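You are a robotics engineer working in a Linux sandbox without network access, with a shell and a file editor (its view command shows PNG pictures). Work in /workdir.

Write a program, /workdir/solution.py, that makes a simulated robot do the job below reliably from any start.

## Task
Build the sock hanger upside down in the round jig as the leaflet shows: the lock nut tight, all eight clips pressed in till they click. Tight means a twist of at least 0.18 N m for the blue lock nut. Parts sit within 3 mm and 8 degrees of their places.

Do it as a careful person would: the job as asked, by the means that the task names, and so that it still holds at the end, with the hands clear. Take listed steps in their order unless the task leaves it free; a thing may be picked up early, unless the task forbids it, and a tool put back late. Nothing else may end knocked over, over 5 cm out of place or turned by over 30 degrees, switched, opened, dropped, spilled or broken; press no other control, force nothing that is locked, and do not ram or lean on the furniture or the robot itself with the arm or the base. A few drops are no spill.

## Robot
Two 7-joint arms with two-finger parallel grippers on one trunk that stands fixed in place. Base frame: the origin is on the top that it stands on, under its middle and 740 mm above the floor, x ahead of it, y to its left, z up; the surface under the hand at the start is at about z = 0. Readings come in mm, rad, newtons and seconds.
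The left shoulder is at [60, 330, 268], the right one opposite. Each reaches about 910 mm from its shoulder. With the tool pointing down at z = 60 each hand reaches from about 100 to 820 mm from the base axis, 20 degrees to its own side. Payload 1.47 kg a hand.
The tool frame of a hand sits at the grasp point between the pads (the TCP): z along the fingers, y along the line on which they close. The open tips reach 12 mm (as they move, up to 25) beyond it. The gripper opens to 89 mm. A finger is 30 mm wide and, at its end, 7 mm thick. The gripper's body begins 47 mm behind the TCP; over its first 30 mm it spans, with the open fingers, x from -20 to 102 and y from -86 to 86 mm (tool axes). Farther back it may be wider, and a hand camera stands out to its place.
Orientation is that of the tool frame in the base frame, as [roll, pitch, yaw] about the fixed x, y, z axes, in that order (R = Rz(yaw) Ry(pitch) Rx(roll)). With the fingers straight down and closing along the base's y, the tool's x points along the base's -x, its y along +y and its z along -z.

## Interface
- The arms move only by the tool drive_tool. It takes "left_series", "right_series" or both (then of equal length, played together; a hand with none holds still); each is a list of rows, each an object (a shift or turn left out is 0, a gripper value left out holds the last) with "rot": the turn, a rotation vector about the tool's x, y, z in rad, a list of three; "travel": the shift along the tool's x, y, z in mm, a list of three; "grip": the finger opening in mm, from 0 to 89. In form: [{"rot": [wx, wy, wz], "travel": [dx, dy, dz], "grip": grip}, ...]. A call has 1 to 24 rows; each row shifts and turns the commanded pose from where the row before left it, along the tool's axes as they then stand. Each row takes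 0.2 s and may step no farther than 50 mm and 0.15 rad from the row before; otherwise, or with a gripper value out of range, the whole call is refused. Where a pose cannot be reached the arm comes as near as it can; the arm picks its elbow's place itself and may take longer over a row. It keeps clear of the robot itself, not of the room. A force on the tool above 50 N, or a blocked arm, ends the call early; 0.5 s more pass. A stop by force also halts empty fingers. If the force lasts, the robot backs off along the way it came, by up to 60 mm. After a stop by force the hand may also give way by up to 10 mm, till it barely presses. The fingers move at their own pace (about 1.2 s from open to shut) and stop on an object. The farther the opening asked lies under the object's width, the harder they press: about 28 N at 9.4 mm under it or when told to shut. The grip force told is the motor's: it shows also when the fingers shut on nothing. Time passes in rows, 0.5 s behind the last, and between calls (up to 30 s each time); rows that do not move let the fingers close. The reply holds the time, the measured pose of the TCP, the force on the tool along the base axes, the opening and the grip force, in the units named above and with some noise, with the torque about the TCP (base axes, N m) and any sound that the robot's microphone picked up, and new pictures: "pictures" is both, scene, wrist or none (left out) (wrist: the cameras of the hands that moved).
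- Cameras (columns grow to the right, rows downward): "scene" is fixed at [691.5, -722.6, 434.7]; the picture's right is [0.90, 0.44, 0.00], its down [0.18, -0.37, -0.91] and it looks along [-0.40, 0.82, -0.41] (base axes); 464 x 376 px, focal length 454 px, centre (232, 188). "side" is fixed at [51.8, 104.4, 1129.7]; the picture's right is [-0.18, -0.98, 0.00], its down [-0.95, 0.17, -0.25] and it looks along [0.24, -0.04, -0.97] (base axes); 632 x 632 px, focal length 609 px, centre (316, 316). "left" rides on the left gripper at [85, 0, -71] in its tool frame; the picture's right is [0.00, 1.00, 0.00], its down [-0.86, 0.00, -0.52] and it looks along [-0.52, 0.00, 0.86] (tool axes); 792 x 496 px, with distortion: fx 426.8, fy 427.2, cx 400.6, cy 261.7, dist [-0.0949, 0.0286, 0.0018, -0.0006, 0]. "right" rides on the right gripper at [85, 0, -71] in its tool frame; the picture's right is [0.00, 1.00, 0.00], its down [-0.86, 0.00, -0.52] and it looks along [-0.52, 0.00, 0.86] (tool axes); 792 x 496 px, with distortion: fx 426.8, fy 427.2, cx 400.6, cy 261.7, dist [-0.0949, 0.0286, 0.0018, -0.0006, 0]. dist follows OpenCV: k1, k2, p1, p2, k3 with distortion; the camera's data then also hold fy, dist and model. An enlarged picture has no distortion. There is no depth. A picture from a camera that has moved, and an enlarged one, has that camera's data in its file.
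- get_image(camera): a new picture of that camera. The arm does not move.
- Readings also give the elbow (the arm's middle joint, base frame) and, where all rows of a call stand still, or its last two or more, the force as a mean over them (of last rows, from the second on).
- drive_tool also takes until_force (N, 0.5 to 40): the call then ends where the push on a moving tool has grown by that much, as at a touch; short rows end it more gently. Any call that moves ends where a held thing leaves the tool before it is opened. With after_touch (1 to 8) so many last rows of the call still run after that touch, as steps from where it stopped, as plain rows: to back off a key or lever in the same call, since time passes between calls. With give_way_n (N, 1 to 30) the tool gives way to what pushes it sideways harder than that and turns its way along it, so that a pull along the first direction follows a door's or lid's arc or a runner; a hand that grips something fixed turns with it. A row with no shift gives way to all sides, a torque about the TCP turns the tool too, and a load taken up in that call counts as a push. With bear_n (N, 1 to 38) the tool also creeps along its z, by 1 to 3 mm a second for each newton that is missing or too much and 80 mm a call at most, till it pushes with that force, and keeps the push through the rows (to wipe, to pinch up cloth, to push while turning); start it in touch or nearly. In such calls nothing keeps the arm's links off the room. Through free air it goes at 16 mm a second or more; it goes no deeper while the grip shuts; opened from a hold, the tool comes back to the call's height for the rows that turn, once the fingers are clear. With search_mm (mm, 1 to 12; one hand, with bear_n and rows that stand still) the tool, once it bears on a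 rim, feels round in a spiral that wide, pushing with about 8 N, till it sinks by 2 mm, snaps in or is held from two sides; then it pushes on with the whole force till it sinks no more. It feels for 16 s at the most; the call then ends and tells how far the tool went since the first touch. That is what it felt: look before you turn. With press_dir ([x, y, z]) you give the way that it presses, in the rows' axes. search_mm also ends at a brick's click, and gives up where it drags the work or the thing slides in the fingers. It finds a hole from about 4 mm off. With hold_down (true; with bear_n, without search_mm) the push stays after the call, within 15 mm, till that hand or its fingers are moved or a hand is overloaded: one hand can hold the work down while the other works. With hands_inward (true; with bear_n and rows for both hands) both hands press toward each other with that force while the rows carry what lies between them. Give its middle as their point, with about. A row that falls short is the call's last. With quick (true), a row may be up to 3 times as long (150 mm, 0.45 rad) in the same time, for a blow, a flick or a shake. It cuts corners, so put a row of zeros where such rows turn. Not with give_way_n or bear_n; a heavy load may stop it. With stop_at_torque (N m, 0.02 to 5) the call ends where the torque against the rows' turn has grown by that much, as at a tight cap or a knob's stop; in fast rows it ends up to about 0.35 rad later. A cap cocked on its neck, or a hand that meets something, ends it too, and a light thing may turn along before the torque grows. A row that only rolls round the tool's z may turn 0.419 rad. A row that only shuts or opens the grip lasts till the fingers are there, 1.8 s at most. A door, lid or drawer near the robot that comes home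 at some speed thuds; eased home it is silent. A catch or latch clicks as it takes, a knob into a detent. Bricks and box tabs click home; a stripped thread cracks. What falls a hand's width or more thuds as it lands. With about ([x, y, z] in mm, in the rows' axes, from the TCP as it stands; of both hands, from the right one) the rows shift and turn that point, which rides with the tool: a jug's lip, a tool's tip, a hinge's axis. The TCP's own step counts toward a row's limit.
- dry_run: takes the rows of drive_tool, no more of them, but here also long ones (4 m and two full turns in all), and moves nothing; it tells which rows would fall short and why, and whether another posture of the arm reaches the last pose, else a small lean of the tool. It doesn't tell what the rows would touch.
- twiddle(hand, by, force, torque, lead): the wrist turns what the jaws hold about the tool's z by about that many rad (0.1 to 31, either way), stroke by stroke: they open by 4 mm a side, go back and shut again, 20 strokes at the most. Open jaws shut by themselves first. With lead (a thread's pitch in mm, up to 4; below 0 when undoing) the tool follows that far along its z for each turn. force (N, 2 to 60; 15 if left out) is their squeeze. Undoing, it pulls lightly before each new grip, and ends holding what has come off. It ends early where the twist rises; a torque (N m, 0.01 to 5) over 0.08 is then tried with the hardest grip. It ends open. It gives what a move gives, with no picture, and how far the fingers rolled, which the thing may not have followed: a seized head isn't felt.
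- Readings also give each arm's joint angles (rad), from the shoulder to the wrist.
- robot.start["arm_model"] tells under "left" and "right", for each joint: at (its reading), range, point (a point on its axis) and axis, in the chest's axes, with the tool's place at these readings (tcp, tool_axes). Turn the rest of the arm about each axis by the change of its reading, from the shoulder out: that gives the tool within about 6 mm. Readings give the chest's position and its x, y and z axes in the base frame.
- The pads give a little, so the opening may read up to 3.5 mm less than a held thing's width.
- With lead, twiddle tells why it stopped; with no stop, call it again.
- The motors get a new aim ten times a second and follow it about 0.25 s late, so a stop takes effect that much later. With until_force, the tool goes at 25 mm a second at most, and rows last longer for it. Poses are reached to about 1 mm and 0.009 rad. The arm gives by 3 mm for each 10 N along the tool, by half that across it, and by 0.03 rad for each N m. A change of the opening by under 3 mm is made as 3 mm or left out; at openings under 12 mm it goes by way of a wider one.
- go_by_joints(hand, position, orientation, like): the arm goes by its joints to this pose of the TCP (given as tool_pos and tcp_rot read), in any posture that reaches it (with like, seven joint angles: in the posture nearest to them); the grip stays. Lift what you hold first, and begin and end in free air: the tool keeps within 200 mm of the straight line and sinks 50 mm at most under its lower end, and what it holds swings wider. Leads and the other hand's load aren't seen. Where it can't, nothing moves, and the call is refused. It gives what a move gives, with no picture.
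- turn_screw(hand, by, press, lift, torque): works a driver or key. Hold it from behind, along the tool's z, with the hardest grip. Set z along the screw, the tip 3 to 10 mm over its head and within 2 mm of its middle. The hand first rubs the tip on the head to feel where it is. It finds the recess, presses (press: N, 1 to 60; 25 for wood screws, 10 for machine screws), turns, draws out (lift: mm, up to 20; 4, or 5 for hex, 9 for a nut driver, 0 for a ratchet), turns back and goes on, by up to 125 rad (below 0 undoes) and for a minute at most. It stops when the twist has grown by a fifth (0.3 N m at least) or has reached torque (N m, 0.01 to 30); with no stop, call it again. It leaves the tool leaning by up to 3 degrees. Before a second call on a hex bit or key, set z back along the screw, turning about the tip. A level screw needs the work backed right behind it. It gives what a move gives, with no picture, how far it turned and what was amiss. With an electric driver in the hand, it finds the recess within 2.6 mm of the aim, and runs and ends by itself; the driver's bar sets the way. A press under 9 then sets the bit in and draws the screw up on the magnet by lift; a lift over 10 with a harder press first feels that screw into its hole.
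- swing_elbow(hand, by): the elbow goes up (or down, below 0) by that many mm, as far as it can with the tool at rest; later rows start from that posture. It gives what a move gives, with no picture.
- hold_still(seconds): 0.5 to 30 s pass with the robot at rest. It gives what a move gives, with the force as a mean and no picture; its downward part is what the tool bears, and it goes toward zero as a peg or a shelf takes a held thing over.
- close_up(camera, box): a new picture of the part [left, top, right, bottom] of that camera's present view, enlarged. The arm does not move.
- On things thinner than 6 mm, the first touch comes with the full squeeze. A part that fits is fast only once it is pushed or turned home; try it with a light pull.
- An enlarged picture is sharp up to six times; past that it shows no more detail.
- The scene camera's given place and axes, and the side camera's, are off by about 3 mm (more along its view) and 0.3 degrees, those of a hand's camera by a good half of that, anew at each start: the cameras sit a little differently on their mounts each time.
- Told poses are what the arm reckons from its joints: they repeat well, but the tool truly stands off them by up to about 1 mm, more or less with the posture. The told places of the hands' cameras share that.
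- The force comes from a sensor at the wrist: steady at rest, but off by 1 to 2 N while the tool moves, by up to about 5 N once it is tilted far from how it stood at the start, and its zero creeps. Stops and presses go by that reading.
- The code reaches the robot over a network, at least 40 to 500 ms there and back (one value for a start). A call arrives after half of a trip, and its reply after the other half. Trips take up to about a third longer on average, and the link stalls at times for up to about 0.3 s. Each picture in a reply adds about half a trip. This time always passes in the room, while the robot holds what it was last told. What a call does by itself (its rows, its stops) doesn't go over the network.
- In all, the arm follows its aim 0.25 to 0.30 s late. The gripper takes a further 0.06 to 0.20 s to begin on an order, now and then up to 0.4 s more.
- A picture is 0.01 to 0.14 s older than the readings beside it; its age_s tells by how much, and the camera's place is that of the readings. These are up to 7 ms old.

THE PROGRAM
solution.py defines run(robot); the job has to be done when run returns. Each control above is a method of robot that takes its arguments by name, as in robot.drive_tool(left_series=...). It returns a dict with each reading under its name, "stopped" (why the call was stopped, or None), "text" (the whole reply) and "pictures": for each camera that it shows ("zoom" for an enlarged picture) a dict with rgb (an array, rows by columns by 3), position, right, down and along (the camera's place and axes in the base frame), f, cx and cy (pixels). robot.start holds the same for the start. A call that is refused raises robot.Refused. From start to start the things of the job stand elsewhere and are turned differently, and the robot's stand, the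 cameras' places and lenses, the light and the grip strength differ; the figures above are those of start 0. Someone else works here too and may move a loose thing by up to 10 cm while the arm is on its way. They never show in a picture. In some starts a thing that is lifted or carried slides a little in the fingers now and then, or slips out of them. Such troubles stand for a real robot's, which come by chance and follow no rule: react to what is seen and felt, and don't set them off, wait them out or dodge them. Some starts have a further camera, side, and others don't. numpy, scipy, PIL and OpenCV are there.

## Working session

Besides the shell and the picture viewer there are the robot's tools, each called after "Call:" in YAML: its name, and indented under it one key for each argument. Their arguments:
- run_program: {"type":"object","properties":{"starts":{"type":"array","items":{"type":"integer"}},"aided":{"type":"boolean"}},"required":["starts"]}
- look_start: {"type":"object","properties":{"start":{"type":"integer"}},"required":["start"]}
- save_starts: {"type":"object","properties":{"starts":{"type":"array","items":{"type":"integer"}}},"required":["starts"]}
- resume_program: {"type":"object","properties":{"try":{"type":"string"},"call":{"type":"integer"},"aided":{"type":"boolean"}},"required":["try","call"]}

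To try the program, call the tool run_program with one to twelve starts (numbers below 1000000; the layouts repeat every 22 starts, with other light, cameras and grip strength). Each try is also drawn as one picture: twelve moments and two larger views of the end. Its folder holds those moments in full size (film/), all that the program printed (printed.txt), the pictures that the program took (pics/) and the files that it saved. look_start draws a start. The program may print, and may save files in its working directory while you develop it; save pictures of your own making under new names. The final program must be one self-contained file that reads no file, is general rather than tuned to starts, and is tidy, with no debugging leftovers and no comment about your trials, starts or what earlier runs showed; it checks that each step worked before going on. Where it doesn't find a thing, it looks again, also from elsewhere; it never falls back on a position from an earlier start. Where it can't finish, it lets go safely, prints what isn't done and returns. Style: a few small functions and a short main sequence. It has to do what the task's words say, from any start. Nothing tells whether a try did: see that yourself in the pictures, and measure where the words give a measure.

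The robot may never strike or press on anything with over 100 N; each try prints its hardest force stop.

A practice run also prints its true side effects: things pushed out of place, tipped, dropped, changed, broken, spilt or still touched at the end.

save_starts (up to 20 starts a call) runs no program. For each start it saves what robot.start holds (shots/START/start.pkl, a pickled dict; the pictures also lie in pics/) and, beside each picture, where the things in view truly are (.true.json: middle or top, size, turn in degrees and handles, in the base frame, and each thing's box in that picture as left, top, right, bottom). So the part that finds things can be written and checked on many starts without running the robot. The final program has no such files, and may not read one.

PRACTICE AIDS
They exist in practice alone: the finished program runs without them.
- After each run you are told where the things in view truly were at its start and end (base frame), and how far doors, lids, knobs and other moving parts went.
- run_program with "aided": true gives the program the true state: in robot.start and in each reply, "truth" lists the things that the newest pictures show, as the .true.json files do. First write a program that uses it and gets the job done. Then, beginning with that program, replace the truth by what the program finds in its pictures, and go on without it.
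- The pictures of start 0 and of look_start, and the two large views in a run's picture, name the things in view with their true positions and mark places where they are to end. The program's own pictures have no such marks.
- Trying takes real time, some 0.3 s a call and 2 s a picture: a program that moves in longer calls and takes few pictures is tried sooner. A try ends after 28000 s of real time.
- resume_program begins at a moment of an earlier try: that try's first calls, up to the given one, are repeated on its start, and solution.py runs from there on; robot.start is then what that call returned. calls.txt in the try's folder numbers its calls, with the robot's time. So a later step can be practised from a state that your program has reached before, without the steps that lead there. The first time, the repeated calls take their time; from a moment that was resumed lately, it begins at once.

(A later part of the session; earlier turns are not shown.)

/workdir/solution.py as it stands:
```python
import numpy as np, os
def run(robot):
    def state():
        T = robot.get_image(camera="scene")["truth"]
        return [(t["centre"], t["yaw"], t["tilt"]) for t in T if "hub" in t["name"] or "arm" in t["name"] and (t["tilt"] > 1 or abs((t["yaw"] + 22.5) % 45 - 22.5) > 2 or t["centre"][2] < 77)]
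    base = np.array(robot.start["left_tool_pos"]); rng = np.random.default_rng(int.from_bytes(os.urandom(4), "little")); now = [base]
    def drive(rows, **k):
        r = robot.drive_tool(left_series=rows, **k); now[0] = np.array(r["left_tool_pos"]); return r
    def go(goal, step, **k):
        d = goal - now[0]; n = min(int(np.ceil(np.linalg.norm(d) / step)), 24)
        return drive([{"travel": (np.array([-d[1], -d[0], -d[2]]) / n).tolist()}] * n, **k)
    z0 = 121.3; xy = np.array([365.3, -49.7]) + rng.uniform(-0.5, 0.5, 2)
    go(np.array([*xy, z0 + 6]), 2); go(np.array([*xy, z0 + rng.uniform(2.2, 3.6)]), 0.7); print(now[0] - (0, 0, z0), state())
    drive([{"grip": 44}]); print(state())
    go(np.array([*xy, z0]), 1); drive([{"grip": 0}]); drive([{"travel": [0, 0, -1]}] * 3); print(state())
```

```bash
cd /workdir; cat dev/p4_hand.py dev/p5_kinds.py
```

```text
# ---------------------------------------------------------------- the hands

def rows_along(way):
    steps = [inv(a) @ b for a, b in zip(way, way[1:])]
    return [{"travel": step[:3, 3].tolist(), "rot": turn_of(step).tolist()} for step in steps]


class Hand:
    """An arm with its gripper and camera; jig is the jig's pose as this arm measures it."""

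    def __init__(self, robot, side):
        self.robot, self.side, self.state = robot, side, robot.start
        self.sign = 1 if side == "left" else -1
        self.shoulder = np.array(robot.start["arm_model"][side]["point"][0]) * (1, 1, 0)
        self.gains, self.camera_error = white_balance(robot.start["pictures"][side]), np.zeros(6)
        self.mount = inv(self.pose) @ View(robot.start["pictures"][side]).told
        self.berth = tool_down((330, 450 * self.sign, 280), 0)
        self.aim, self.jig, self.load, self.heard = self.pose, None, None, ""

    def read(self, name):
        return np.array(self.state[f"{self.side}_{name}"], float)

    @property
    def pose(self):
        return pose_of(self.read("tool_pos"), Rotation.from_euler("xyz", self.read("tcp_rot")).as_rotvec())

    @property
    def width(self):
        return float(self.read("gripper_width"))

    def call(self, control, **arguments):
        self.state = getattr(self.robot, control)(**arguments)
        self.heard += "".join(line for line in self.state["text"].splitlines() if line.startswith("heard"))
        if self.load and (self.width < self.load.grasp.width / 3 or "left the tool" in (self.state["stopped"] or "")):
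            kind, self.load = self.load.kind, None
            raise Dropped(f"the {kind.name} slipped out of the fingers")
        return self.state

    def drive(self, rows, **options):
        for first in range(0, len(rows), 24):
            reply = self.call("drive_tool", **{self.side + "_series": rows[first:first + 24]}, **options)
            if reply["stopped"]:
                break
        return reply

    def bear(self, force, **options):
        """Pushes straight down with a force."""
        return self.drive([{}] * 6, bear_n=force, press_dir=(-self.pose[2, :3]).tolist(), **options)

    def ease(self):
        """Takes the push off, so that the tool doesn't spring when the fingers open."""
        for _ in range(2):
            self.bear(1, give_way_n=1)

    def grip(self, opening):
        self.drive([{"grip": float(opening)}])

    def wrist(self, pose):
        """From the foot of the arm to its wrist, at a tool pose."""
        return apply(pose, (0, 0, -WRIST_LENGTH)) - self.shoulder

    def twist(self, pose):
        """How far the last joint is from the middle of its range, at a tool pose."""
        return wrap(heading_of(pose) - bearing(self.wrist(pose)))

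    def way(self, start, goal, step, curved=False):
        """Poses on a straight line, or on a curve round the shoulder with the wrist turning through its middle."""
        here, there = start[:3, 3] - self.shoulder, goal[:3, 3] - self.shoulder
        roll, bend = wrap(heading_of(goal) - heading_of(start)), 0
        if curved:
            joint, bend = self.sign * self.read("joint angles")[6], wrap(bearing(there) - bearing(here))
            swing = wrap(bearing(self.wrist(goal)) - bearing(self.wrist(start)))
            roll = self.twist(goal) - joint - wrap(self.twist(start) - joint) + swing
        lean = turn_of(inv(level((0, 0, 0), roll) @ start) @ goal)
        there = apply(level((0, 0, 0), -bend), there)
        length = norm(there - here) + abs(bend) * max(norm(here[:2]), norm(there[:2]))
        way = []
        for t in np.linspace(0, 1, int(np.ceil(max(length / step, (abs(roll) + norm(lean)) / 0.145, 1))) + 1):
            way.append(level((0, 0, 0), roll * t) @ start @ pose_of(turn=lean * t))
            way[-1][:3, 3] = self.shoulder + apply(level((0, 0, 0), bend * t), here + (there - here) * t)
        return way

    def move(self, goal, step=30, curved=False, **options):
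        """Moves to a goal, taking out half of what the last move missed by; tells why it was stopped, if it was."""
        start, miss = self.pose, inv(self.aim) @ self.pose
        if norm(miss[:3, 3]) < 1.5 and norm(turn_of(miss)) < 0.015:
            start = self.aim @ pose_of(miss[:3, 3] / 2, turn_of(miss) / 2)
        stopped = self.drive(rows_along(self.way(start, goal, step, curved)), **options)["stopped"]
        self.aim = self.pose if stopped else goal
        return stopped

    def height_over(self, clear, goal):
        """The height of the TCP at which gripper and load stay above clear on the way to a goal."""
        outline = gripper_corners(self.width)
        if self.load:
            outline = np.vstack([outline, apply(self.load.held, self.load.kind.shape.vertices)])
        return clear - min((outline @ pose[2, :3]).min() for pose in self.way(self.pose, goal, 100, curved=True))

    def route(self, goal, clear):
        """The poses over the hand and over a goal between which all is above the height clear."""
        height = self.height_over(clear, goal)
        return [raised(pose, max(height - pose[2, 3], 0)) for pose in (self.pose, goal)]

    def travel(self, goal, clear):
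        """Rises, swings over and comes down at a goal; tells whether it got there."""
        lifted, above = self.route(goal, clear)
        stopped = lifted[2, 3] > self.pose[2, 3] + 3 and self.move(lifted)
        stopped = stopped or self.move(above, step=40, curved=True)
        if not stopped and alike(self.pose, above) and above[2, 3] > goal[2, 3]:
            stopped = self.move(goal, step=25)
        if stopped:
            raise Trouble(f"the {self.side} hand was stopped: {stopped}")
        return alike(self.pose, goal)

    def reaches(self, goal, clear):
        """Asks the robot whether it could travel to a goal with its fingers as they are."""
        lifted, above = self.route(goal, clear)
        swing = self.way(lifted, above, 40, curved=True)
        rows = rows_along([self.pose] + swing[:-1][::len(swing) // 16 + 1] + [above, goal])
        return "every row is in reach" in self.robot.dry_run(**{self.side + "_series": rows})["text"]

    def look(self):
        picture = self.drive([{}], pictures="wrist")["pictures"][self.side]
        view = View(picture, self.camera_error, self.gains)
        view.covers = [(finger_shape(self.width), self.pose)]
        return view

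    def viewpoint(self, point, distance, heading):
        """The upright tool pose whose camera looks at a point from a distance."""
        tool = tool_down((0, 0, 0), heading)
        camera = tool @ self.mount
        return shifted(tool, point - camera[:3, 3] - distance * camera[:3, 2])

    def park(self):
        self.travel(self.berth, 255)

    def straighten(self, limit):
        """Puts the elbow back over the arm's own plane if it has swung off by more than a limit; tells whether it had."""
        if abs(self.read("joint angles")[2]) < limit:
            return False
        self.park()
        like = [-self.sign * bearing(self.wrist(self.berth)), -0.65, 0, 2.4, 0, 1.35, self.sign * self.twist(self.berth)]
        self.call("go_by_joints", hand=self.side, position=self.berth[:3, 3].tolist(), like=[float(angle) for angle in like],
                  orientation=Rotation.from_matrix(self.berth[:3, :3]).as_euler("xyz").tolist())
        return True


# ---------------------------------------------------------------- the parts and how to take them

@dataclass(eq=False)
class Grasp:
    """A way to take a part; tool is the tool's pose in the part's frame."""
    tool: np.ndarray
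    width: float
    opening: float
    cost: float


@dataclass(eq=False)
class Kind:
    """A kind of part and the side of the hand that fits it.

    It waits at the height rest in its holder, if it has one, and looks like waiting there. It goes in from entry
    above its seat, and is in once it stands less than proud above it. tumbled lists (stance, grasps) for the
    other ways in which it can lie; makeshift grasps only serve to fetch it out of a corner.
    """
    name: str
    count: int
    side: str
    colour: str
    shape: Shape
    entry: float
    proud: float
    grasps: list
    tumbled: list
    rest: float = 0.0
    holder: Shape = None
    waiting: Shape = None
    makeshift: tuple = ()

    def __post_init__(self):
        self.waiting = self.waiting or self.shape
        self.stances = [np.eye(4)] + [stance for stance, _ in self.tumbled]


@dataclass(eq=False)
class Part:
    """A part and its pose; a stray one has been in the hand and doesn't lie where it first waited."""
    kind: Kind
    pose: np.ndarray
    stray: bool = False

    @property
    def middle(self):
        return apply(self.pose, self.kind.shape.middle)

    @property
    def upright(self):
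        return tilt_of(self.pose) < 0.7

    @property
    def grasps(self):
        ways = [(np.eye(4), self.kind.grasps)] + self.kind.tumbled
        return [grasp for stance, grasps in ways if tilt_of(self.pose @ inv(stance)) < 0.9 for grasp in grasps]


@dataclass(eq=False)
class Load:
    """A part in the fingers; held is its pose in the tool frame."""
    kind: Kind
    grasp: Grasp
    held: np.ndarray


def grasp_of(point, heading, width, play, lean=0.0, cost=0.0, stance=np.eye(4)):
    """The grasp over a point whose lowest finger corner stays at the height of that point."""
    rise = 15 * abs(np.sin(lean))
    tool = backed(raised(tool_down(point, heading, lean), rise), tip_reach(width))
    return Grasp(inv(stance) @ tool, width, width + 2 * play, cost + rise / 2)


def corner_grasp(point, heading, width, lean, cost, stance=np.eye(4)):
    """The grasp whose lowest finger corners lie on both sides of a point."""
    ahead = 15 * np.cos(lean) * np.clip(lean / 0.5, -1, 1) * unit(heading)
    return grasp_of(point + ahead, heading, width, 5.5, lean, cost, stance)


def tumbled(shape, angles, contact, width, floor, headings=BOTH_WAYS, leans=(0, 16, -16, -28, 40, 50, 57)):
    """A stance, given by Euler angles in degrees, and its grasps with a finger corner under the contact point."""
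    stance = pose_of(turn=Rotation.from_euler("zyx", angles, degrees=True).as_rotvec())
    stance[2, 3] = -apply(stance, shape.vertices)[:, 2].min()
    point = apply(stance, contact) * (1, 1, 0)
    return stance, [corner_grasp(point + (0, 0, floor + extra), heading, width, lean, extra, stance)
                    for heading, lean, extra in product(headings, np.radians(leans), (0, 2.5))]


def arm_kind(colour):
    shape, end, places = ARMS[colour], arm_length(colour), (53, 42, 62) if colour == "teal" else (27, 21, 35)
    by_bar = [grasp_of((x, 0, 1.3), heading, 8, 5, lean, cost=0.3 * (x != places[0]) + 0.5 * (heading == 0))
              for x, heading, lean in product(places, BOTH_WAYS, np.radians([0, 8, -8, 16, -16, 24, -24, -31, 32]))]
    by_ends = [corner_grasp(np.array((x, 0, 1.3)), heading + askew, width, lean, 2 + 5 * abs(askew))
               for (x, width), heading, askew, lean in product(((0, 14.6), (end, 17.6)), BOTH_WAYS, np.radians((0, 18, -18, 32, -32)),
                                                               np.radians((0, -16, -24, -32, -36, 16, 32, 44)))]
    ways = [tumbled(shape, (0, 0, roll), (end, 0, 7.5), width, floor, leans=(0, 16, -16, -28, 30, 45))
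            for roll, width, floor in ((90, 15, 11), (-90, 15, 11), (180, 17.6, 9))]
    return Kind(colour + " arm", 4, "left", colour, shape, 7, 2.5, by_bar, ways, makeshift=by_ends)


ARM_KINDS = {colour: arm_kind(colour) for colour in ARMS}
HOOKS = Kind("hook", 1, "right", "pale", HOOK, 53, 8,
             [grasp_of((0, 0, 14.5), heading, 10.8, 9) for heading in BOTH_WAYS],
             [tumbled(HOOK, (yaw, 79, 0), (0, 0, 26), 10.8, 7) for yaw in (90, -90)], JIG_TOP, STAND_BLOCK, STAND)
HUBS = Kind("hub", 1, "right", "pale", HUB, 34, 4,
            [grasp_of((0, 0, 1.3), heading, 58.8, 7, lean) for heading in TWELFTHS for lean in np.radians([0, 12, 24])],
            [tumbled(HUB, (0, 180, 0), (0, 0, 5), 58.8, 2, TWELFTHS), tumbled(HUB, (0, 90, 0), (0, 0, 5), 58.8, 20)])
NUTS = Kind("lock nut", 1, "left", "blue", NUT, 17, 12.5,
            [grasp_of((0, 0, 6), heading, 29, 8, lean) for heading in TWELFTHS for lean in np.radians([0, 12, 24])],
            [tumbled(NUT, (0, 180, 0), (0, 0, 2), 54.6, 8, TWELFTHS), tumbled(NUT, (0, 127, 0), (0, 0, 2), 54.6, 12, TWELFTHS)])
CLIPS = Kind("clip", 8, "right", "yellow", CLIP, 10, 7,
             [grasp_of((0, 0, 13), heading, 11.8 + abs(np.sin(heading)), 6, lean, cost=0.5 * abs(np.sin(heading)))
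              for heading in QUARTERS for lean in np.radians([0, 8, -8, 16, -16, 24, -24, 30])],
             [tumbled(CLIP, (yaw, 90, 0), (0, 0, 25), 11.8, 1.8) for yaw in (0, 90, 180, 270)], TRAY_TOP, TRAY_CELL)
```

```bash
cd /workdir; cat dev/p6_bench.py
```

```text
# ---------------------------------------------------------------- finding the jig

def find_jig(hand):
    """The jig's rough pose, from the first picture that shows it well."""
    for y in (None, 0, 200, -100):
        if y is not None:
            hand.travel(tool_down((450, y * hand.sign, 330), 0), 300)
        pose, score = spot_jig(hand.look())
        if score > 0.7:
            return pose
    raise Trouble("the jig was not found")


def calibrate(hand, jig, clear):
    """Looks at the jig from all sides, and fits its pose together with the camera's mounting error."""
    views, azimuth = [], bearing(jig[:3, 3] - hand.shoulder)
    for twist, aside, distance in ((-2.1, -60, 200), (-1.0, 60, 260), (0, -60, 260), (1.0, 60, 190), (2.1, 0, 220)):
        point = apply(jig, (0, 0, JIG_TOP)) + aside * unit(azimuth + twist + np.pi / 2)
        hand.travel(hand.viewpoint(point, distance, azimuth + twist), clear)
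        views.append(hand.look())
    guesses = [[fit([view], JIG, jig @ level((0, 0, 0), yaw), reach=8) for view in views] for yaw in (0, np.pi / 2)]
    fits = max(guesses, key=lambda fits: sum(score for _, score in fits))
    if min(score for _, score in fits) < 0.6:
        raise Trouble("the jig could not be measured")
    matches = [match(view, JIG, pose, (), 1.5) for view, (pose, _) in zip(views, fits)]

    def jig_at(values):
        return level(fits[0][0][:3, 3] * (1, 1, 0) + values[:3], yaw_of(fits[0][0]) + values[3])

    def errors(values):
        mounting = pose_of(values[4:7], values[7:])
        gaps = [misfit(view, jig_at(values), m, view.told @ mounting) for view, m in zip(views, matches)]
        return np.r_[softened(np.concatenate(gaps), 0.3), values[2], values[4:7] / 5, values[7:] * 60]
    values = least_squares(errors, np.zeros(10), x_scale=[1, 1, 1, 0.01, 1, 1, 1, 0.01, 0.01, 0.01]).x
    hand.jig, hand.camera_error = jig_at(values), values[4:]


# ---------------------------------------------------------------- what is where

def of_kind(parts, kind):
    return [part for part in parts if part.kind is kind]


class Bench:
    """What is known of the room: loose parts in the base frame, built ones in the jig's frame."""

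    def __init__(self, robot):
        self.hands = {side: Hand(robot, side) for side in ("left", "right")}
        self.fixtures = [(COLUMN, level(place)) for place in [(15, 0, 0)] + [h.shoulder for h in self.hands.values()]]
        self.loose, self.built, self.hand, self.jig = [], [], None, None
        self.vacant, self.failed, self.lost_at, self.refusal = [], [], None, robot.Refused

    @property
    def clear(self):
        """A height above everything on the table."""
        tops = [apply(part.pose, part.kind.shape.vertices)[:, 2].max() for part in self.loose + self.built]
        return max(tops + [98]) + 15

    def use(self, side):
        """Hands the work over to one hand and takes the other out of its way."""
        hand, first = self.hands[side], self.jig is None
        if hand is not self.hand:
            self.hands["left" if side == "right" else "right"].park()
            self.hand = hand
        hand.straighten(1.1)
        if first:
            self.jig = find_jig(hand)
        if hand.jig is None:
            calibrate(hand, self.jig, self.clear)
        if first:
            hand.travel(hand.viewpoint(self.jig[:3, 3] + (230, 0, 60), 430, -2.9 * hand.sign), self.clear)
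            leaflet = spot_leaflet(hand.look(), self.jig)
            self.fixtures += [] if leaflet is None else [(LEAFLET, leaflet)]
        return hand

    def go(self, goal):
        """Takes the hand to a goal; where the arm falls short, once more from its straight posture."""
        if not self.hand.travel(goal, self.clear):
            self.hand.straighten(0)
            if not self.hand.travel(goal, self.clear):
                self.failed.append(goal)
                raise Trouble(f"the {self.hand.side} hand fell short")

    def things(self, without=None):
        """Everything that is known to stand in the room, as (shape, pose), the jig first."""
        return ([(JIG, self.hand.jig)] + self.fixtures
                + [(part.kind.holder, part.pose) for part in self.loose if part.kind.holder and not part.stray]
                + [(part.kind.shape, part.pose) for part in self.loose if part is not without]
                + [(part.kind.shape, self.hand.jig @ part.pose) for part in self.built if part is not without])

    def cloud(self, without=None):
        return np.vstack([apply(pose, shape.cloud) for shape, pose in self.things(without)])

    def missing(self, kind):
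        return kind.count - len(of_kind(self.built + self.loose, kind))

    def lose(self, part, point):
        """Notes that a loose part has to be sought anew, near a point."""
        self.loose.remove(part)
        self.lost_at = point

    def survey(self, kinds):
        """Looks over the hand's side of the table, from several places if need be, for waiting parts of these kinds."""
        hand, scores = self.hand, {}
        centre, kept = hand.jig[:3, 3], [part for part in self.loose if part.kind not in kinds or part.stray]

        def on_table(point):
            return 40 < point[0] < 720 and abs(point[1]) < 760 and norm((point - centre)[:2]) > 110

        for x, y, heading in ((490, 260, 0), (300, 420, 1.3), (330, 130, -1.2), (520, 120, 0.3), (420, 480, 0.4)):
            hand.travel(tool_down((x, centre[1] + y * hand.sign, 320), heading * hand.sign), 230)
            view = hand.look()
            view.covers += [(JIG, hand.jig)] + [thing for thing in self.fixtures if thing[0] in (COLUMN, LEAFLET)]
            for kind in kinds:
                scores.update((Part(kind, pose), score) for pose, score in spot(view, kind.waiting, kind.colour, kind.rest, on_table))
            self.loose = list(kept)
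            for part in sorted(scores, key=scores.get, reverse=True):
                twin = any(norm(part.middle - other.middle) < 16 for other in of_kind(self.loose + self.vacant, part.kind))
                if not twin and self.missing(part.kind) > 0:
                    self.loose.append(part)
            if not any(self.missing(kind) for kind in kinds):
                break

    def views_round(self, point, distance=260):
        """Pictures of a point from up to four sides."""
        hand, cloud, views = self.hand, self.cloud(), []
        azimuth = bearing(point - hand.shoulder)
        easier = unit(azimuth) * np.sign(450 - norm(point - hand.shoulder))
        hand.grip(89)
        for twist in sorted((-2.1, -0.7, 0.7, 2.1), reverse=bool(hand.twist(hand.pose) > 0)):
            poses = (hand.viewpoint(point + more * easier, distance + more * 0.7, azimuth + twist) for more in (0, 45, 90, 135, 180))
            pose = next((pose for pose in poses if strain(hand, pose, 89, cloud) < 5 and hand.reaches(pose, self.clear)), None)
            if pose is not None:
                hand.travel(pose, self.clear)
                views.append(hand.look())
        return views

    def search(self, kind, point):
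        """Looks round a point for a part that may lie in any way; tells whether it found one."""
        views = self.views_round(np.array([*point[:2], 45]))
        pose, score = spot_fallen(views, kind.shape, kind.colour, kind.stances, point, self.things()) if views[1:] else (None, 0)
        if score > 0.45:
            self.loose.append(Part(kind, pose, stray=True))
        return score > 0.45

    def find(self, kind):
        """Makes sure that a loose part of a kind is known, and first of all one that has just left the hand."""
        lost_at, self.lost_at = self.lost_at, None
        if lost_at is not None and self.missing(kind) and self.search(kind, lost_at):
            return
        if not of_kind(self.loose, kind):
            self.use(kind.side)
            self.survey([kind])
        centre = self.hand.pose[:3, 3] if lost_at is None else lost_at
        places = [self.jig[:3, 3], *lattice((150, 340, 530), range(-570, 571, 190), [0]).reshape(-1, 3)]
        for point in sorted(places, key=lambda point: norm(point - centre)):
            if of_kind(self.loose, kind) and not (lost_at is not None and self.missing(kind) and norm((point - centre)[:2]) < 260):
                return
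            self.use(kind.side if point[1] * self.hands[kind.side].sign > -200 else "left" if point[1] > 0 else "right")
            self.search(kind, point)
        if not of_kind(self.loose, kind):
            raise Trouble(f"no {kind.name} was found")

    def inspect(self, part, view):
        """Measures a waiting part from close by; False if it isn't where it was."""
        kind, middle = part.kind, level(part.middle)
        covers = [thing for thing in self.things(part) if thing[0] is not kind.holder]
        turns = {CLIPS: np.arange(-3, 5) * np.pi / 8, HOOKS: [0]}.get(kind, BOTH_WAYS)
        fits = [fit([view], kind.waiting, middle @ level((0, 0, 0), turn) @ inv(middle) @ part.pose, covers=covers) for turn in turns]
        pose, score = max(fits, key=lambda f: f[1] - 0.02 * abs(wrap(yaw_of(f[0]) - yaw_of(part.pose))))
        if score > 0.5:
            part.pose = level((*pose[:2, 3], kind.rest), yaw_of(pose))
        return score > 0.5

    def measure(self, views, parts, load=()):
        """Updates the poses of some built parts from pictures; tells the jig's pose in them and the parts' scores."""
        jig, score = fit(views, JIG, self.hand.jig, (1, 1, 0.3, 0.0005, 0.0005, 0.01), self.things()[1:] + list(load), reach=2)
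        jig, scores = jig if score > 0.6 else self.hand.jig, []
        for part in parts:
            shape = HOOK_HEAD if part.kind is HOOKS else part.kind.shape
            pose, score = fit(views, shape, jig @ part.pose, (3, 3, 0.02, 0.001, 0.001, 0.1), self.things(part)[1:] + list(load), reach=3)
            if score > 0.45:
                part.pose = inv(jig) @ pose
            scores.append(score)
        return jig, scores


# ---------------------------------------------------------------- planning

def strain(hand, tool, opening, cloud):
    """How awkward a tool pose is: infinite where it is out of reach or the gripper would touch something."""
    twist, wrist = abs(hand.twist(tool)), hand.wrist(tool)
    tips = apply(tool, [(0, side * (opening / 2 + 3.5), tip_reach(opening)) for side in (1, -1)]) - hand.shoulder
    unfolded = min(np.hypot(norm(wrist[:2]) - 76, wrist[2] - 268) - 141, norm(wrist[:2]) - 170, norm(tips[:, :2], axis=1).min() - 92)
    if twist > 2.75 or unfolded < 0 or lean_of(tool) > 1.16 or apply(tool, gripper_corners(opening))[:, 2].min() < 0.7:
        return np.inf
    boxes, points = gripper_boxes(opening), apply(inv(tool), cloud)
    points = points[(abs(points - (0, 0, -135)) < (115, 105, 175)).all(1)][:, None]
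    gap = np.maximum(boxes[:, 0] - points, points - boxes[:, 1]).max(2).min(initial=12)
    return np.inf if gap < 0.9 else 4 / gap + 4 * max(twist - 2.2, 0) + 10 * max(lean_of(tool) - 0.6, 0) + max(3 - unfolded / 6, 0)


def set_downs(kind, grasp, held):
    """(cost, tool pose over the origin) for letting a part go on the table; best where it settles nearest to upright."""
    options, corners = [], gripper_corners(grasp.width + 5)
    for axis, angle in product(np.eye(3)[:2], np.radians(range(-64, 65, 4))):
        tool = tool_down((0, 0, 0), 0) @ pose_of(turn=axis * angle)
        part_low, tool_low = apply(tool @ held, kind.shape.vertices)[:, 2].min(), apply(tool, corners)[:, 2].min() - 0.8
        fall = max(part_low - tool_low, 0)
        topple, settled = min((tilt_of(tool @ held @ inv(stance)), tilt_of(stance)) for stance in kind.stances)
        if fall < (35 if axis[1] else 9):
            options.append((20 * settled * (not kind.holder) + 12 * topple + 0.2 * fall + abs(angle), raised(tool, fall - part_low)))
    return sorted(options, key=lambda option: option[0])


def plan(bench, part, seats=()):
    """The easiest grasp that takes a part, with the easiest of the seats that it can then go to: (grasp, seat) or None."""
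    hand, cloud, plans = bench.hand, bench.cloud(part), []
    for grasp in part.grasps + list(part.kind.makeshift if part.upright and not len(seats) else ()):
        tool = part.pose @ grasp.tool
        cost = grasp.cost + strain(hand, tool, grasp.opening, cloud) + 6 * sum(alike(tool, failed) for failed in bench.failed)
        if cost == np.inf or any(strain(hand, raised(backed(tool, 50), up), grasp.width + 30, cloud) == np.inf for up in (0, 30)):
            continue
        if len(seats):
            ends = [(strain(hand, hand.jig @ seat @ grasp.tool, grasp.width + 6, cloud), seat) for seat in seats]
        else:
            ends = [(4 * more, None) for more, _ in set_downs(part.kind, grasp, inv(grasp.tool))[:1]]
        ends = sorted((end for end in ends if end[0] < np.inf), key=lambda end: end[0])
        if ends:
            plans.append((cost + ends[0][0], grasp, [seat for _, seat in ends[:3]]))
    for _, grasp, ends in sorted(plans, key=lambda plan: plan[0])[:30]:
        if abs(hand.width - grasp.opening) > 3:
            hand.grip(grasp.opening)
        for seat in ends if hand.reaches(part.pose @ grasp.tool, bench.clear) else ():
            if seat is None or hand.reaches(hand.jig @ seat @ grasp.tool, bench.clear):
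                return grasp, seat
    return None


# ---------------------------------------------------------------- taking and putting

FIRM, SLID = (3, 0.5, 0.05, 0.002, 0.002, 0.05), (3, 0.5, 3, 0.01, 0.1, 0.05)


def approach(bench, part, seats, choice):
    """Brings the open fingers before a part, and plans again as long as a close look shows it elsewhere."""
    hand = bench.hand
    for _ in range(3):
        planned = part.pose @ choice[0].tool
        hand.grip(max(choice[0].opening, 45))
        bench.go(backed(planned, 50))
        if not part.stray and not bench.inspect(part, hand.look()):
            bench.vacant.append(part)
            bench.survey([kind for kind in ORDER if kind.side == hand.side and of_kind(bench.loose, kind)])
            raise Trouble(f"the {part.kind.name} was not where it had been")
        if alike(planned, part.pose @ choice[0].tool):
            return choice
        choice = plan(bench, part, seats)
        if choice is None:
            break
    raise Trouble(f"the {part.kind.name} could not be approached")


def take(bench, part, seats, choice):
    """Picks up a part as planned; tells the seat that it can go to."""
    hand, (grasp, seat) = bench.hand, approach(bench, part, seats, choice)
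    goal = part.pose @ grasp.tool
    hand.grip(grasp.opening)
    hand.move(backed(goal, 28), step=10)
    arrived = not hand.move(goal, step=4, until_force=4) and norm((hand.pose - goal)[:3, 3]) < 2.5
    bench.loose.remove(part)
    if arrived:
        hand.grip(0)
    if not arrived or abs(hand.width - grasp.width + 1.2) > 3:
        bench.failed.append(goal)
        hand.grip(grasp.opening)
        hand.move(backed(goal, 50), step=10)
        bench.loose += [] if part.stray else [part]
        bench.lost_at = part.middle if part.stray else None
        raise Trouble(f"the fingers did not get the {part.kind.name}")
    bench.fixtures += [(part.kind.holder, part.pose)] if part.kind.holder and not part.stray else []
    hand.load = Load(part.kind, grasp, inv(grasp.tool))
    lift(hand, part)
    return seat


def lift(hand, part):
    """Lifts a part out of what it stands in, or draws it out from under the jig's rim."""
    corners = apply(part.pose, part.kind.shape.vertices) - hand.jig[:3, 3]
    under = JIG_RADIUS + 8 - norm(corners[:, :2], axis=1).min()
    if under < 0 or corners[:, 2].max() > 44:
        hand.move(raised(hand.pose, max(18, part.kind.entry + 9)), step=6)
    else:
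        hand.move(raised(hand.pose, 18 if lean_of(hand.pose) < 0.6 else 4), step=6)
        hand.move(shifted(hand.pose, 1.2 * under * unit(bearing(part.middle - hand.jig[:3, 3]))), step=8)


def lay_down(bench):
    """Lays the held part down in the open, on the side of the hand that fits it."""
    hand, load, cloud = bench.hand, bench.hand.load, bench.cloud()
    spots = lattice(range(200, 601, 40), range(-560, 561, 40), [0]).reshape(-1, 3)
    room = KDTree(cloud[:, :2]).query(spots[:, :2])[0]
    home = hand.jig[:3, 3] + (0, 300 * bench.hands[load.kind.side].sign, 0)
    order = np.argsort(norm(spots - home, axis=1) + norm(spots - hand.shoulder, axis=1).clip(600) - 6 * room.clip(max=load.kind.shape.radius + 60))
    for (_, tool), spot, twist in product(set_downs(load.kind, load.grasp, load.held), spots[order[:5]], (0, 0.8, -0.8, 1.6, -1.6, 2.4, -2.4)):
        middle = apply(tool @ load.held, load.kind.shape.middle) * (1, 1, 0)
        goal = level(spot, bearing(spot - hand.shoulder) + twist) @ shifted(tool, -middle)
        if strain(hand, goal, load.grasp.width + 5, cloud) < 7 and hand.reaches(goal, bench.clear):
            bench.go(raised(goal, 20))
            hand.move(goal, step=3, until_force=3)
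            bench.lost_at = spot
            return let_go(hand)
    raise Trouble(f"there is no room to lay the {load.kind.name} down")


def let_go(hand):
    """Opens the fingers and draws them back."""
    grasp, hand.load = hand.load.grasp, None
    hand.grip(grasp.width + 6)
    if abs(hand.pose[2, 1]) > 0.5:
        hand.move(shifted(hand.pose, -25 * hand.pose[:3, 2] * (1, 1, -0.1)), step=4)
    hand.move(backed(hand.pose, 45), step=10)
    hand.grip(max(45, grasp.opening))


def restage(bench, part):
    """Lays a part that can't go straight to a seat down anew, by either hand."""
    for side in sorted(bench.hands, key=lambda side: side != part.kind.side):
        bench.use(side)
        choice = plan(bench, part)
        if choice:
            take(bench, part, (), choice)
            return lay_down(bench)
    bench.lose(part, part.middle)
    raise Trouble(f"the {part.kind.name} lies where it can't be taken")


def fetch(bench, kind, seats):
    """Picks up a part of a kind, strays and awkward ones first; tells which of the seats it can go to."""
    for _ in range(8):
        bench.find(kind)
        hand = bench.use(kind.side)
        parts = sorted(of_kind(bench.loose, kind), key=lambda part: (not part.stray, norm(part.middle - hand.shoulder)))
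        for part in parts[:1] if parts[0].stray else parts:
            choice = plan(bench, part, seats) if part.upright or kind.holder else None
            if choice:
                return take(bench, part, seats, choice)
        if not hand.straighten(0.25):
            restage(bench, parts[0])
    raise Trouble(f"the {kind.name} could not be laid ready")


def measure_load(hand, view):
    """Updates the held part's pose in the tool from a picture, in case it has slid."""
    load, axes = hand.load, level((0, 0, 0), heading_of(hand.pose))
    believed, tips = hand.pose @ load.held, hand.pose @ pose_of((0, 0, 18))
    flips = [level((0, 0, 0), yaw) for yaw in BOTH_WAYS[:1 + (load.kind is HOOKS)]]
    trials = [(believed, FIRM, 0.2), (believed, SLID, 0)]
    trials += [(raised(tips @ pose_of(turn=(0, pitch, 0)) @ inv(tips) @ believed, -sink), SLID, -0.15)
               for pitch, sink in ((0, 6), (0.17, 2), (-0.17, 2))]
    best, most = believed, 0.45
    for (guess, slack, bonus), flip in product(trials, flips):
        if most < 1 + bonus:
            pose, score = fit([view], load.kind.shape, guess @ flip, slack, reach=4, axes=axes)
            best, most = (pose @ flip, score + bonus) if score + bonus > most else (best, most)
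    load.held = inv(hand.pose) @ best


def line_up(bench, seat_of, guides):
    """Measures the held part and its seat from just over it, and sets it before the entry; tells the seat."""
    hand, load, view = bench.hand, bench.hand.load, bench.hand.look()
    measure_load(hand, view)
    jig, _ = bench.measure([view], guides, [(load.kind.shape, hand.pose @ load.held)])
    seat = jig @ seat_of()
    for height in (7, 4.5, 2):
        hand.move(raised(seat, load.kind.entry + height) @ inv(load.held), step=5)
    return seat


def insert(bench, seat_of, guides=()):
    """Carries the held part over and lowers it into its seat; where it lands on an edge, looks again and feels round.

    seat_of gives the seat in the jig's frame; it may depend on the built parts named as guides.
    """
    hand, load = bench.hand, bench.hand.load
    hover = raised(hand.jig @ seat_of(), load.kind.entry + 12)
    bench.go(hover @ inv(load.held))
    for attempt in range(3):
        seat = line_up(bench, seat_of, guides)
        hand.move(raised(seat, -5) @ inv(load.held), step=2.5, until_force=4)
        if attempt and (hand.pose @ load.held - seat)[2, 3] > load.kind.proud:
            hand.bear(8, search_mm=5)
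            hand.ease()
        log("height", (hand.pose @ load.held - seat)[2, 3])
        if (hand.pose @ load.held - seat)[2, 3] < load.kind.proud:
            return
        hand.move(raised(hand.pose, 6), step=3)
        hand.move(hover @ inv(load.held), step=6)
    raise Trouble(f"the {load.kind.name} does not go in")


def release(bench, seat, fast=False):
    """Lets go of the held part on its seat and checks that it sits there, unless it is known to be fast."""
    hand, part = bench.hand, Part(bench.hand.load.kind, seat)
    let_go(hand)
    bench.built.append(part)
    score, = bench.measure([hand.look()], [part])[1]
    if not fast and not (score > 0.45 and sits(part, seat, 4)):
        part.pose = seat
        score, = bench.measure(bench.views_round(apply(hand.jig, part.middle), 200), [part])[1]
        if not (score > 0.4 and sits(part, seat, 4)):
            bench.lost_at = apply(hand.jig, bench.built.pop().middle)
            raise Trouble(f"the {part.kind.name} does not sit right")
    bench.vacant, bench.failed = [], []


def sits(part, seat, within):
    turn = wrap(yaw_of(part.pose) - yaw_of(seat), 2 * np.pi / part.kind.shape.folds)
    return norm(part.middle - apply(seat, part.kind.shape.middle)) < within and abs(turn) < np.radians(7)
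```

```bash
cd /workdir; cat dev/p7_job.py; cat dev/dbg.py; cat dev/build.sh
```

```text
# ---------------------------------------------------------------- the job

HUB_SEAT, NUT_SEAT, NUT_FLANGE = 62.0, 80.0, 84.0
PITCH, STROKE, TWIST = 1.5, 2.0, 0.26


def fit_hook(bench, kind):
    seat = fetch(bench, kind, [level((0, 0, JIG_TOP), yaw) for yaw in BOTH_WAYS])
    insert(bench, lambda: seat)
    release(bench, seat)


def fit_hub(bench, kind):
    """Sets the hub on the hook's square, and slides both to the middle of the slot."""
    hook, = of_kind(bench.built, HOOKS)
    seat = fetch(bench, kind, [level((0, 0, HUB_SEAT), yaw) for yaw in QUARTERS])
    insert(bench, lambda: level((*hook.pose[:2, 3], HUB_SEAT), yaw_of(seat) + wrap(yaw_of(hook.pose), np.pi / 2) / 2), [hook])
    hand = bench.hand
    hand.move(raised(hand.jig @ seat, 0.5) @ inv(hand.load.held), step=1)
    hook.pose[:2, 3] = 0
    release(bench, seat)


def arm_seat(spoke, hub=np.eye(4)):
    """An arm's seat, from its pin on the hub through its fork on the jig."""
    outward = spoke * np.pi / 4
    pin = hub[:3, 3] + PIN_CIRCLE * unit(outward + wrap(yaw_of(hub), np.pi / 2))
    fork = (PIN_CIRCLE + arm_length(spoke_colour(spoke)) - 19) * unit(outward)
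    return level((*pin[:2], REST_TOP), bearing(fork - pin))


def spoke_of(pose):
    return round(bearing(pose[:3, 3]) / (np.pi / 4)) % 8


def fit_arm(bench, kind):
    hub, = of_kind(bench.built, HUBS)
    free = {spoke for spoke in range(8) if spoke_colour(spoke) == kind.colour} - {spoke_of(arm.pose) for arm in of_kind(bench.built, kind)}
    spoke = spoke_of(fetch(bench, kind, [arm_seat(spoke, hub.pose) for spoke in free]))
    insert(bench, lambda: arm_seat(spoke, hub.pose), [hub])
    release(bench, arm_seat(spoke, hub.pose))


def over_nut(hand, tips):
    """The tool pose over the jig's middle, its tips at a height, whose fingers centre the nut along the slot."""
    poses = [hand.jig @ tool_down((0, 0, tips + tip_reach(29)), heading) for heading in (np.pi / 2, -np.pi / 2)]
    return min(poses, key=lambda pose: abs(hand.twist(pose)))


def tips_of(hand):
    return (hand.pose - hand.jig)[2, 3] - tip_reach(hand.width)


def tighten(hand, tips):
    """Runs the nut down, centring it at each stroke, till it takes the twist; tells whether it is tight and down."""
    for stroke in range(30):
        hand.move(over_nut(hand, max(tips - stroke * STROKE * PITCH / (2 * np.pi), NUT_FLANGE + 2)), step=4, until_force=8)
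        hand.grip(0)
        if "rose to the torque" in hand.call("twiddle", hand=hand.side, by=STROKE, lead=PITCH, torque=TWIST)["text"]:
            hand.move(over_nut(hand, tips_of(hand)), step=3)
            hand.move(over_nut(hand, NUT_FLANGE - 5), step=1, until_force=3)
            flange = tips_of(hand)
            log("flange", flange, stroke)
            hand.move(raised(hand.pose, 3), step=3)
            return flange < NUT_FLANGE + 1.6
    return False


def fit_nut(bench, kind):
    hub, = of_kind(bench.built, HUBS)
    seat = fetch(bench, kind, [level((0, 0, NUT_SEAT), yaw) for yaw in TWELFTHS])
    insert(bench, lambda: level((*hub.pose[:2, 3], NUT_SEAT), yaw_of(seat)))
    hand = bench.hand
    load, tips = hand.load, (hand.pose @ hand.load.held - hand.jig)[2, 3] + 6
    hand.load = None
    hand.grip(48)
    if lean_of(hand.pose) > 0.03:
        hand.move(backed(hand.pose, 25), step=8)
        bench.go(over_nut(hand, tips + 18))
    if not tighten(hand, tips):
        hand.call("twiddle", hand=hand.side, by=-31, lead=-PITCH)
        hand.grip(48)
        bench.lost_at = hand.jig[:3, 3]
        raise Trouble("the lock nut did not run down")
    hand.load = load
    release(bench, seat, fast=True)


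def socket_of(arm):
    return arm.pose @ pose_of((arm_length(arm.kind.colour), 0, 15))


def place_of(part):
    """Where the leaflet wants the nut or a clip, turned as it is."""
    spoke = spoke_of(part.pose)
    radius = PIN_CIRCLE + arm_length(spoke_colour(spoke)) if part.kind is CLIPS else 0
    return level(radius * unit(spoke * np.pi / 4) + (0, 0, part.pose[2, 3]), yaw_of(part.pose))


def press(hand):
    """Presses the held clip, ever harder, till it clicks; tells whether it did."""
    for force in (12, 18, 24, 30, 34, 38):
        if "snap" not in hand.heard:
            hand.bear(force, give_way_n=1.5)
    hand.ease()
    return "snap" in hand.heard


def fit_clip(bench, kind):
    """Fits a clip in a free socket. One that has fallen over is first stood in a socket, to be taken from above."""
    taken = {spoke_of(clip.pose) for clip in of_kind(bench.built, kind)}
    arms = {spoke_of(arm.pose): arm for arm in bench.built if arm.kind in ARM_KINDS.values() and spoke_of(arm.pose) not in taken}
    bench.find(kind)
    lying = not all(clip.upright for clip in of_kind(bench.loose, kind))
    seat = fetch(bench, kind, [socket_of(arm) @ level((0, 0, 0), yaw) for arm in arms.values() for yaw in (TWELFTHS if lying else BOTH_WAYS)])
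    hand, arm = bench.hand, arms[spoke_of(seat)]
    hand.heard = ""
    insert(bench, lambda: level(socket_of(arm)[:3, 3], yaw_of(seat)), [arm])
    seat = level(socket_of(arm)[:3, 3], yaw_of(seat))
    if not ("snap" in hand.heard if lying else press(hand)):
        bench.lost_at = apply(hand.jig, seat[:3, 3])
        let_go(hand)
        raise Trouble("the clip stands in its socket but has not clicked")
    seat = place_of(Part(kind, seat))
    hand.move(shifted(hand.pose, (hand.jig @ seat - hand.pose @ hand.load.held)[:3, 3] * (1, 1, 0)), step=1)
    release(bench, seat, fast=True)


STEPS = {HOOKS: fit_hook, HUBS: fit_hub, ARM_KINDS["teal"]: fit_arm, ARM_KINDS["orange"]: fit_arm, NUTS: fit_nut, CLIPS: fit_clip}
ORDER = list(STEPS)


def unfitted(bench, kind):
    return kind.count - len(of_kind(bench.built, kind))


def next_kind(bench):
    """The kind that the leaflet asks for next, or None. The arms make one step; the outer ones make room for the inner."""
    kind = next((kind for kind in ORDER if unfitted(bench, kind)), None)
    arms = [part for part in bench.loose if part.kind in ARM_KINDS.values()]
    if kind in ARM_KINDS.values() and arms:
        return max(arms, key=lambda arm: norm(arm.middle - bench.hands[kind.side].shoulder)).kind
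    return kind


def install(bench, kind):
    """Fits one more part of a kind, and recovers from what goes wrong on the way."""
    for _ in range(8):
        try:
            if bench.hand and bench.hand.load:
                lay_down(bench)
            hand = bench.use(kind.side)
            kinds = [other for other in ORDER if other.side == kind.side]
            if not any(part.kind in kinds for part in bench.loose + bench.built) and bench.lost_at is None:
                bench.survey(kinds)
            return STEPS[kind](bench, kind)
        except (Trouble, bench.refusal) as trouble:
            print(f"Trying again: {trouble}.")
            if isinstance(trouble, Dropped):
                bench.lost_at = bench.hand.pose[:3, 3]
    raise Trouble(f"the {kind.name} could not be fitted")


def offsets(bench):
    """How far the nut and the clips, which hold the arms' two ends, are seen from their places."""
    parts = of_kind(bench.built, NUTS) + of_kind(bench.built, CLIPS)
    for part in parts:
        part.pose = place_of(part)
    scores = bench.measure(bench.views_round(apply(bench.hand.jig, (0, 0, 85)), 280), parts)[1]
    log("FINAL", [(round(s, 2), *(p.pose - place_of(p))[:2, 3].round(1).tolist()) for p, s in zip(parts, scores)])
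    return [norm((part.pose - place_of(part))[:2, 3]) if score > 0.45 else np.inf for part, score in zip(parts, scores)]


def finish(bench):
    """Looks the work over, and centres it by its nut if it has drifted; tells what is amiss."""
    hand = bench.use("right")
    nut, *clips = offsets(bench)
    for _ in range(2):
        if 1.3 < nut < np.inf:
            hand.grip(48)
            bench.go(over_nut(hand, NUT_FLANGE + 25))
            hand.move(over_nut(hand, NUT_FLANGE + 2), step=4, until_force=5)
            hand.grip(0)
            hand.grip(48)
            hand.move(backed(hand.pose, 45), step=10)
            nut, *clips = offsets(bench)
    return ["the lock nut is out of place"] * int(nut > 3) + ["a clip or its arm is out of place" for clip in clips if clip > 3]


def leave(bench):
    """Lets go of what is in hand and takes the hand away."""
    hand = bench.hand
    try:
        if hand.load:
            lay_down(bench)
    except (Trouble, bench.refusal):
        hand.load = None
        hand.grip(89)
    try:
        hand.park()
    except (Trouble, bench.refusal) as trouble:
        print(f"The hand could not be parked: {trouble}.")


def run(robot):
    bench = Bench(robot)
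    try:
        while next_kind(bench):
            install(bench, next_kind(bench))
        faults = finish(bench)
    except (Trouble, robot.Refused) as trouble:
        faults = [str(trouble)] + [f"{unfitted(bench, kind)} x {kind.name} not fitted" for kind in ORDER if unfitted(bench, kind)]
    leave(bench)
    print("Not done: " + "; ".join(faults) + "." if faults else "The sock hanger is built.")


# ================================================================ development only
import pickle, sys, traceback, time, random
np.set_printoptions(precision=2, suppress=True, linewidth=200)
_print = print
def print(*a): (log if "Trying" in a[0] else _print)(*a)
_log = open("log.txt", "w"); _n = [0, 0]; _drop = {}; _rng = random.Random(1)
def log(*a):
    _print(*[round(float(x), 2) if isinstance(x, (float, np.floating)) else x for x in a], file=_log, flush=True)
def six(p): return "[%.2f %.2f %.2f | %.2f %.2f %.2f]" % (*p[:3, 3], *np.degrees(turn_of(p)))
_names = {id(v): k for k, v in list(globals().items()) if isinstance(v, Shape)}; _names.update({id(v): k for k, v in ARMS.items()})
_call = Hand.call
def call(self, control, **a):
    try: _call(self, control, **a)
    except Trouble: _n[1] += 1; log("  DROP call", _n[1], self.state["time_s"], self.read("tool_pos"), self.state["text"].split("chest axes")[-1][52:].replace("\n", " ")); raise
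    r = self.state; _n[1] += 1
    rows = a.get(self.side + "_series", []); extra = {k: v for k, v in a.items() if "series" not in k and k not in ("press_dir", "hand")}
    snd = [l for l in r["text"].split("\n") if not l.startswith(("left", "right", "chest", "time_s", "head")) and l.strip()]
    if r["stopped"] or snd or set(extra) - {"pictures"} or any(x.get("grip")==0 for x in rows):
        log("  .", self.side[0], r["time_s"], control[:5], len(rows), extra, self.read("tool_pos"), "F", self.read("ft_force"), "T", self.read("torque"), "w", self.width, "J3 %.1f" % self.read("joint angles")[2], " ".join(snd).replace("the force on the tool changed by as much as was asked; the commanded pose now lies on the row's line, as far along as the tool got","TOUCH")[:600])
    return r
Hand.call = call
_look = Hand.look
def look(self):
    v = _look(self); _n[0] += 1; v.name = "v%03d" % _n[0]
    p = dict(v.lens); p.update(error=self.camera_error, gains=self.gains, tool=self.pose, width=self.width, jig=self.jig)
    p["rgb"] = cv2.imencode(".png", p["rgb"][:, :, ::-1])[1]; pickle.dump(p, open(v.name + ".pkl", "wb"))
    log("look", v.name, self.side, self.state["time_s"], self.read("tool_pos"), "hd %.0f" % np.degrees(heading_of(self.pose)), "J", self.read("joint angles").round(1))
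    return v
Hand.look = look
_fit = fit
def fit(views, shape, guess, *a, **k):
    p, s = _fit(views, shape, guess, *a, **k); who = sys._getframe(1).f_code.co_name
    if who not in ("spot", "spot_jig", "calibrate", "spot_fallen"):
        cov = a[1] if len(a) > 1 else k.get("covers", ())
        m = match(views[0], shape, p, cov, .8); g = np.full(len(m[0]), 9.); g[m[3]] = abs(misfit(views[0], p, m))
        pickle.dump((_names.get(id(shape)), p, views[0].project(apply(p, m[0])), g, guess), open(views[0].name + ".fit", "ab"))
        log("   fit", who, _names.get(id(shape)), "%.2f n%d" % (s, len(g)), "d", six(inv(guess) @ p))
    return p, s
def traced(cls, name, after):
    f = getattr(cls, name) if cls else globals()[name]
    def g(*a, **k):
        t = time.process_time(); r = f(*a, **k); traced.t = time.process_time() - t; after(r, *a, **k); return r
    setattr(cls, name, g) if cls else globals().__setitem__(name, g)
def _fallen(r, views, shape, colour, stances, centre, known):
    pickle.dump(([v.name for v in views], _names[id(shape)], centre, [(_names[id(s)], p) for s, p in known], r), open(views[0].name + ".search", "wb"))
    log("SEARCH", views[0].name, len(views), _names[id(shape)], centre, "score", r[1], "" if r[0] is None else "at %s tilt %.0f" % (apply(r[0], shape.middle), np.degrees(tilt_of(r[0]))), "cpu", traced.t)
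traced(None, "spot_fallen", _fallen)
traced(None, "spot_leaflet", lambda r, v, j: log("leaflet", None if r is None else six(r), traced.t))
traced(None, "calibrate", lambda r, h, *a: log("calib", h.side, six(h.jig), h.camera_error[:3], h.camera_error[3:] * 1000))
traced(Bench, "survey", lambda r, b, k: log("survey", [(p.kind.name, *p.middle[:2].round().tolist(), round(np.degrees(yaw_of(p.pose)))) for p in b.loose if p.kind in k]))
traced(None, "release", lambda r, b, *a, **k: log("BUILT", b.built[-1].kind.name, six(b.built[-1].pose)))
traced(None, "plan", lambda r, b, p, s=(): log("plan", p.kind.name, p.middle.round(), len(s), r and "lean %.0f -> %s" % (np.degrees(lean_of(p.pose @ r[0].tool)), "table" if r[1] is None else "%.0f" % np.degrees(lean_of(r[1] @ r[0].tool))), "cpu", traced.t))
traced(None, "line_up", lambda r, b, *a: log("   over", (b.hand.pose @ b.hand.load.held - r)[:3, 3], np.degrees(turn_of(inv(r) @ b.hand.pose @ b.hand.load.held))))
traced(None, "lay_down", lambda r, b: log("LAID", b.lost_at, "lean %.0f" % np.degrees(lean_of(b.hand.pose))))
def _reaches(r, h, g, *a):
    _n[1] += 1
    if not r: log("   reaches", r, g[:3, 3], "twist %.2f lean %.0f wrist %.0f" % (h.twist(g), np.degrees(lean_of(g)), norm(h.wrist(g)[:2])))
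traced(Hand, "reaches", _reaches)
_init = Trouble.__init__
def init(self, *a): _init(self, *a); log("TROUBLE", *a)
Trouble.__init__ = init
_travel = Hand.travel
def travel(self, goal, clear):
    if self.load and sys._getframe(2).f_code.co_name == "insert":
        k = self.load.kind.colour if self.load.kind.colour != "pale" else self.load.kind.name; _drop[k] = _drop.get(k, 0) + 1
        if _drop[k] in DROPS.get(k, ()):
            h = self.height_over(clear, goal); self.move(raised(self.pose, max(h - self.pose[2, 3], 0)))
            w = self.way(self.pose, raised(goal, max(h - goal[2, 3], 0)), 20, True); t = _rng.uniform(0.1, 1.25)
            if t > 1: _travel(self, goal, clear)
            else: self.move(w[int(t * (len(w) - 1))], 40, True)
            log("TEST DROP", k, t); load, self.load = self.load, None
            self.grip(self.width + 8); self.load = load; self.grip(0)
    return _travel(self, goal, clear)
Hand.travel = travel
_run = run
def run(robot):
    t = time.process_time(); _rng.seed(str(robot.start["left_tool_pos"]))
    try: _run(robot)
    except Exception: log(traceback.format_exc()); print("EXC", traceback.format_exc()[-250:])
    log("cpu", time.process_time() - t)
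DROPS = {}
cd /workdir; cat dev/p[1-7]_*.py $@ > solution.py; python3 -c "import solution" ; rm -f log.txt; rm -rf __pycache__
```

```bash
cd /workdir; sh dev/build.sh dev/dbg.py; cat dev/x5.py; ls runs | tail -30; cat dev/ev.sh; sed -n 318,335p runs/026_start4/calls.txt | cut -c1-260; cat dev/edit.py
```

```text
import numpy as np
def run(robot):
    def state():
        T = robot.get_image(camera="scene")["truth"]
        return sum(1 for t in T if "arm" in t["name"] and (t["tilt"] > 3 or abs((t["yaw"] + 22.5) % 45 - 22.5) > 6 or t["centre"][2] < 77))
    base = np.array(robot.start["left_tool_pos"]); rng = np.random.default_rng(SEED); now = [base]
    def drive(rows, **k):
        r = robot.drive_tool(left_series=rows, **k); now[0] = np.array(r["left_tool_pos"]); return r
    def go(goal, step, **k):
        d = goal - now[0]; n = min(int(np.ceil(np.linalg.norm(d) / step)), 24)
        return drive([{"travel": (np.array([-d[1], -d[0], -d[2]]) / n).tolist()}] * n, **k)
    z0, bad, last, out = 121.3, 0, base[:2], []
    for k in range(N):
        mode = MODES[k % len(MODES)]; xy = np.array([365.3, -49.9]) + rng.uniform(-0.6, 0.6, 2)
        go(np.array([*xy, z0 + 8]), 3)
        if mode == "d":
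            go(np.array([*xy, z0 + 4]), 1); go(np.array([*xy, z0 + 2.4]), 0.5); h = now[0][2] - z0; at = now[0][:2]
            drive([{"grip": 44}]); n = state()
            go(np.array([*xy, z0]), 1); drive([{"grip": 0}]); z0 = now[0][2]
        else:
            go(np.array([*xy, z0 - 4]), {"f": 2.5, "s": 0.5}[mode], until_force=4); h = 0; n = state(); z0 = now[0][2]; at = now[0][:2]
        if n > bad: out.append("%d%s h%.1f off%.1f n%d" % (k, mode, h, np.linalg.norm(at - last), n))
        last = now[0][:2]
        drive([{"rot": [0, 0, 0.2], "travel": [0, 0, 0.05]}] * 4 + [{"rot": [0, 0, -0.2], "travel": [0, 0, -0.05]}] * 8 + [{"travel": [0, 0, -2]}] * 5 + [{"rot": [0, 0, 0.2]}] * 4)
        bad = state() if n else 0
    print(out, "left", bad, z0)
018_start0
019_start0
020_start11
020_start14
020_start16
020_start19
020_start4
020_start9
021_start4
024_start4
025_start4
026_start14
026_start18
026_start31
026_start38
026_start4
026_start5
027_start4
028_start4
029_start4
030_start4
031_start4
032_start4
033_start4
034_start4
035_start4
036_start4
037_start4
038_start4
039_start4
# ev.sh run : short event list
grep -E "TROUBLE|RAKED|SEARCH|LAID|TEST|DROP call|reaches|FINAL|flange|leaflet|Trace|Error|^cpu|go_by|search_mm|thud|crack" /workdir/runs/$1/log.txt | grep -v "TROUBLE.*slipped" | sed -e "s/[(']//g; s/), /; /g; s/, / /g" | cut -c1-${2:-330}
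318 534.2 s drive_tool
319 535.7 s drive_tool
320 537.5 s drive_tool
321 538.8 s drive_tool
322 542.0 s drive_tool
323 543.0 s drive_tool
324 543.9 s drive_tool
325 545.1 s drive_tool
326 546.0 s drive_tool
327 547.1 s drive_tool
328 549.1 s drive_tool
329 550.5 s drive_tool
330 553.5 s drive_tool
331 555.0 s drive_tool
332 562.9 s twiddle
333 566.5 s drive_tool
334 568.0 s drive_tool
335 575.8 s twiddle
def edit(f,*pairs):
    s=open('/workdir/dev/'+f).read()
    for a,b in pairs:
        if isinstance(a,tuple): a=s[s.index(a[0]):s.index(a[1],s.index(a[0]))]
        assert s.count(a)==1,(f,a,s.count(a)); s=s.replace(a,b)
    open('/workdir/dev/'+f,'w').write(s)
```

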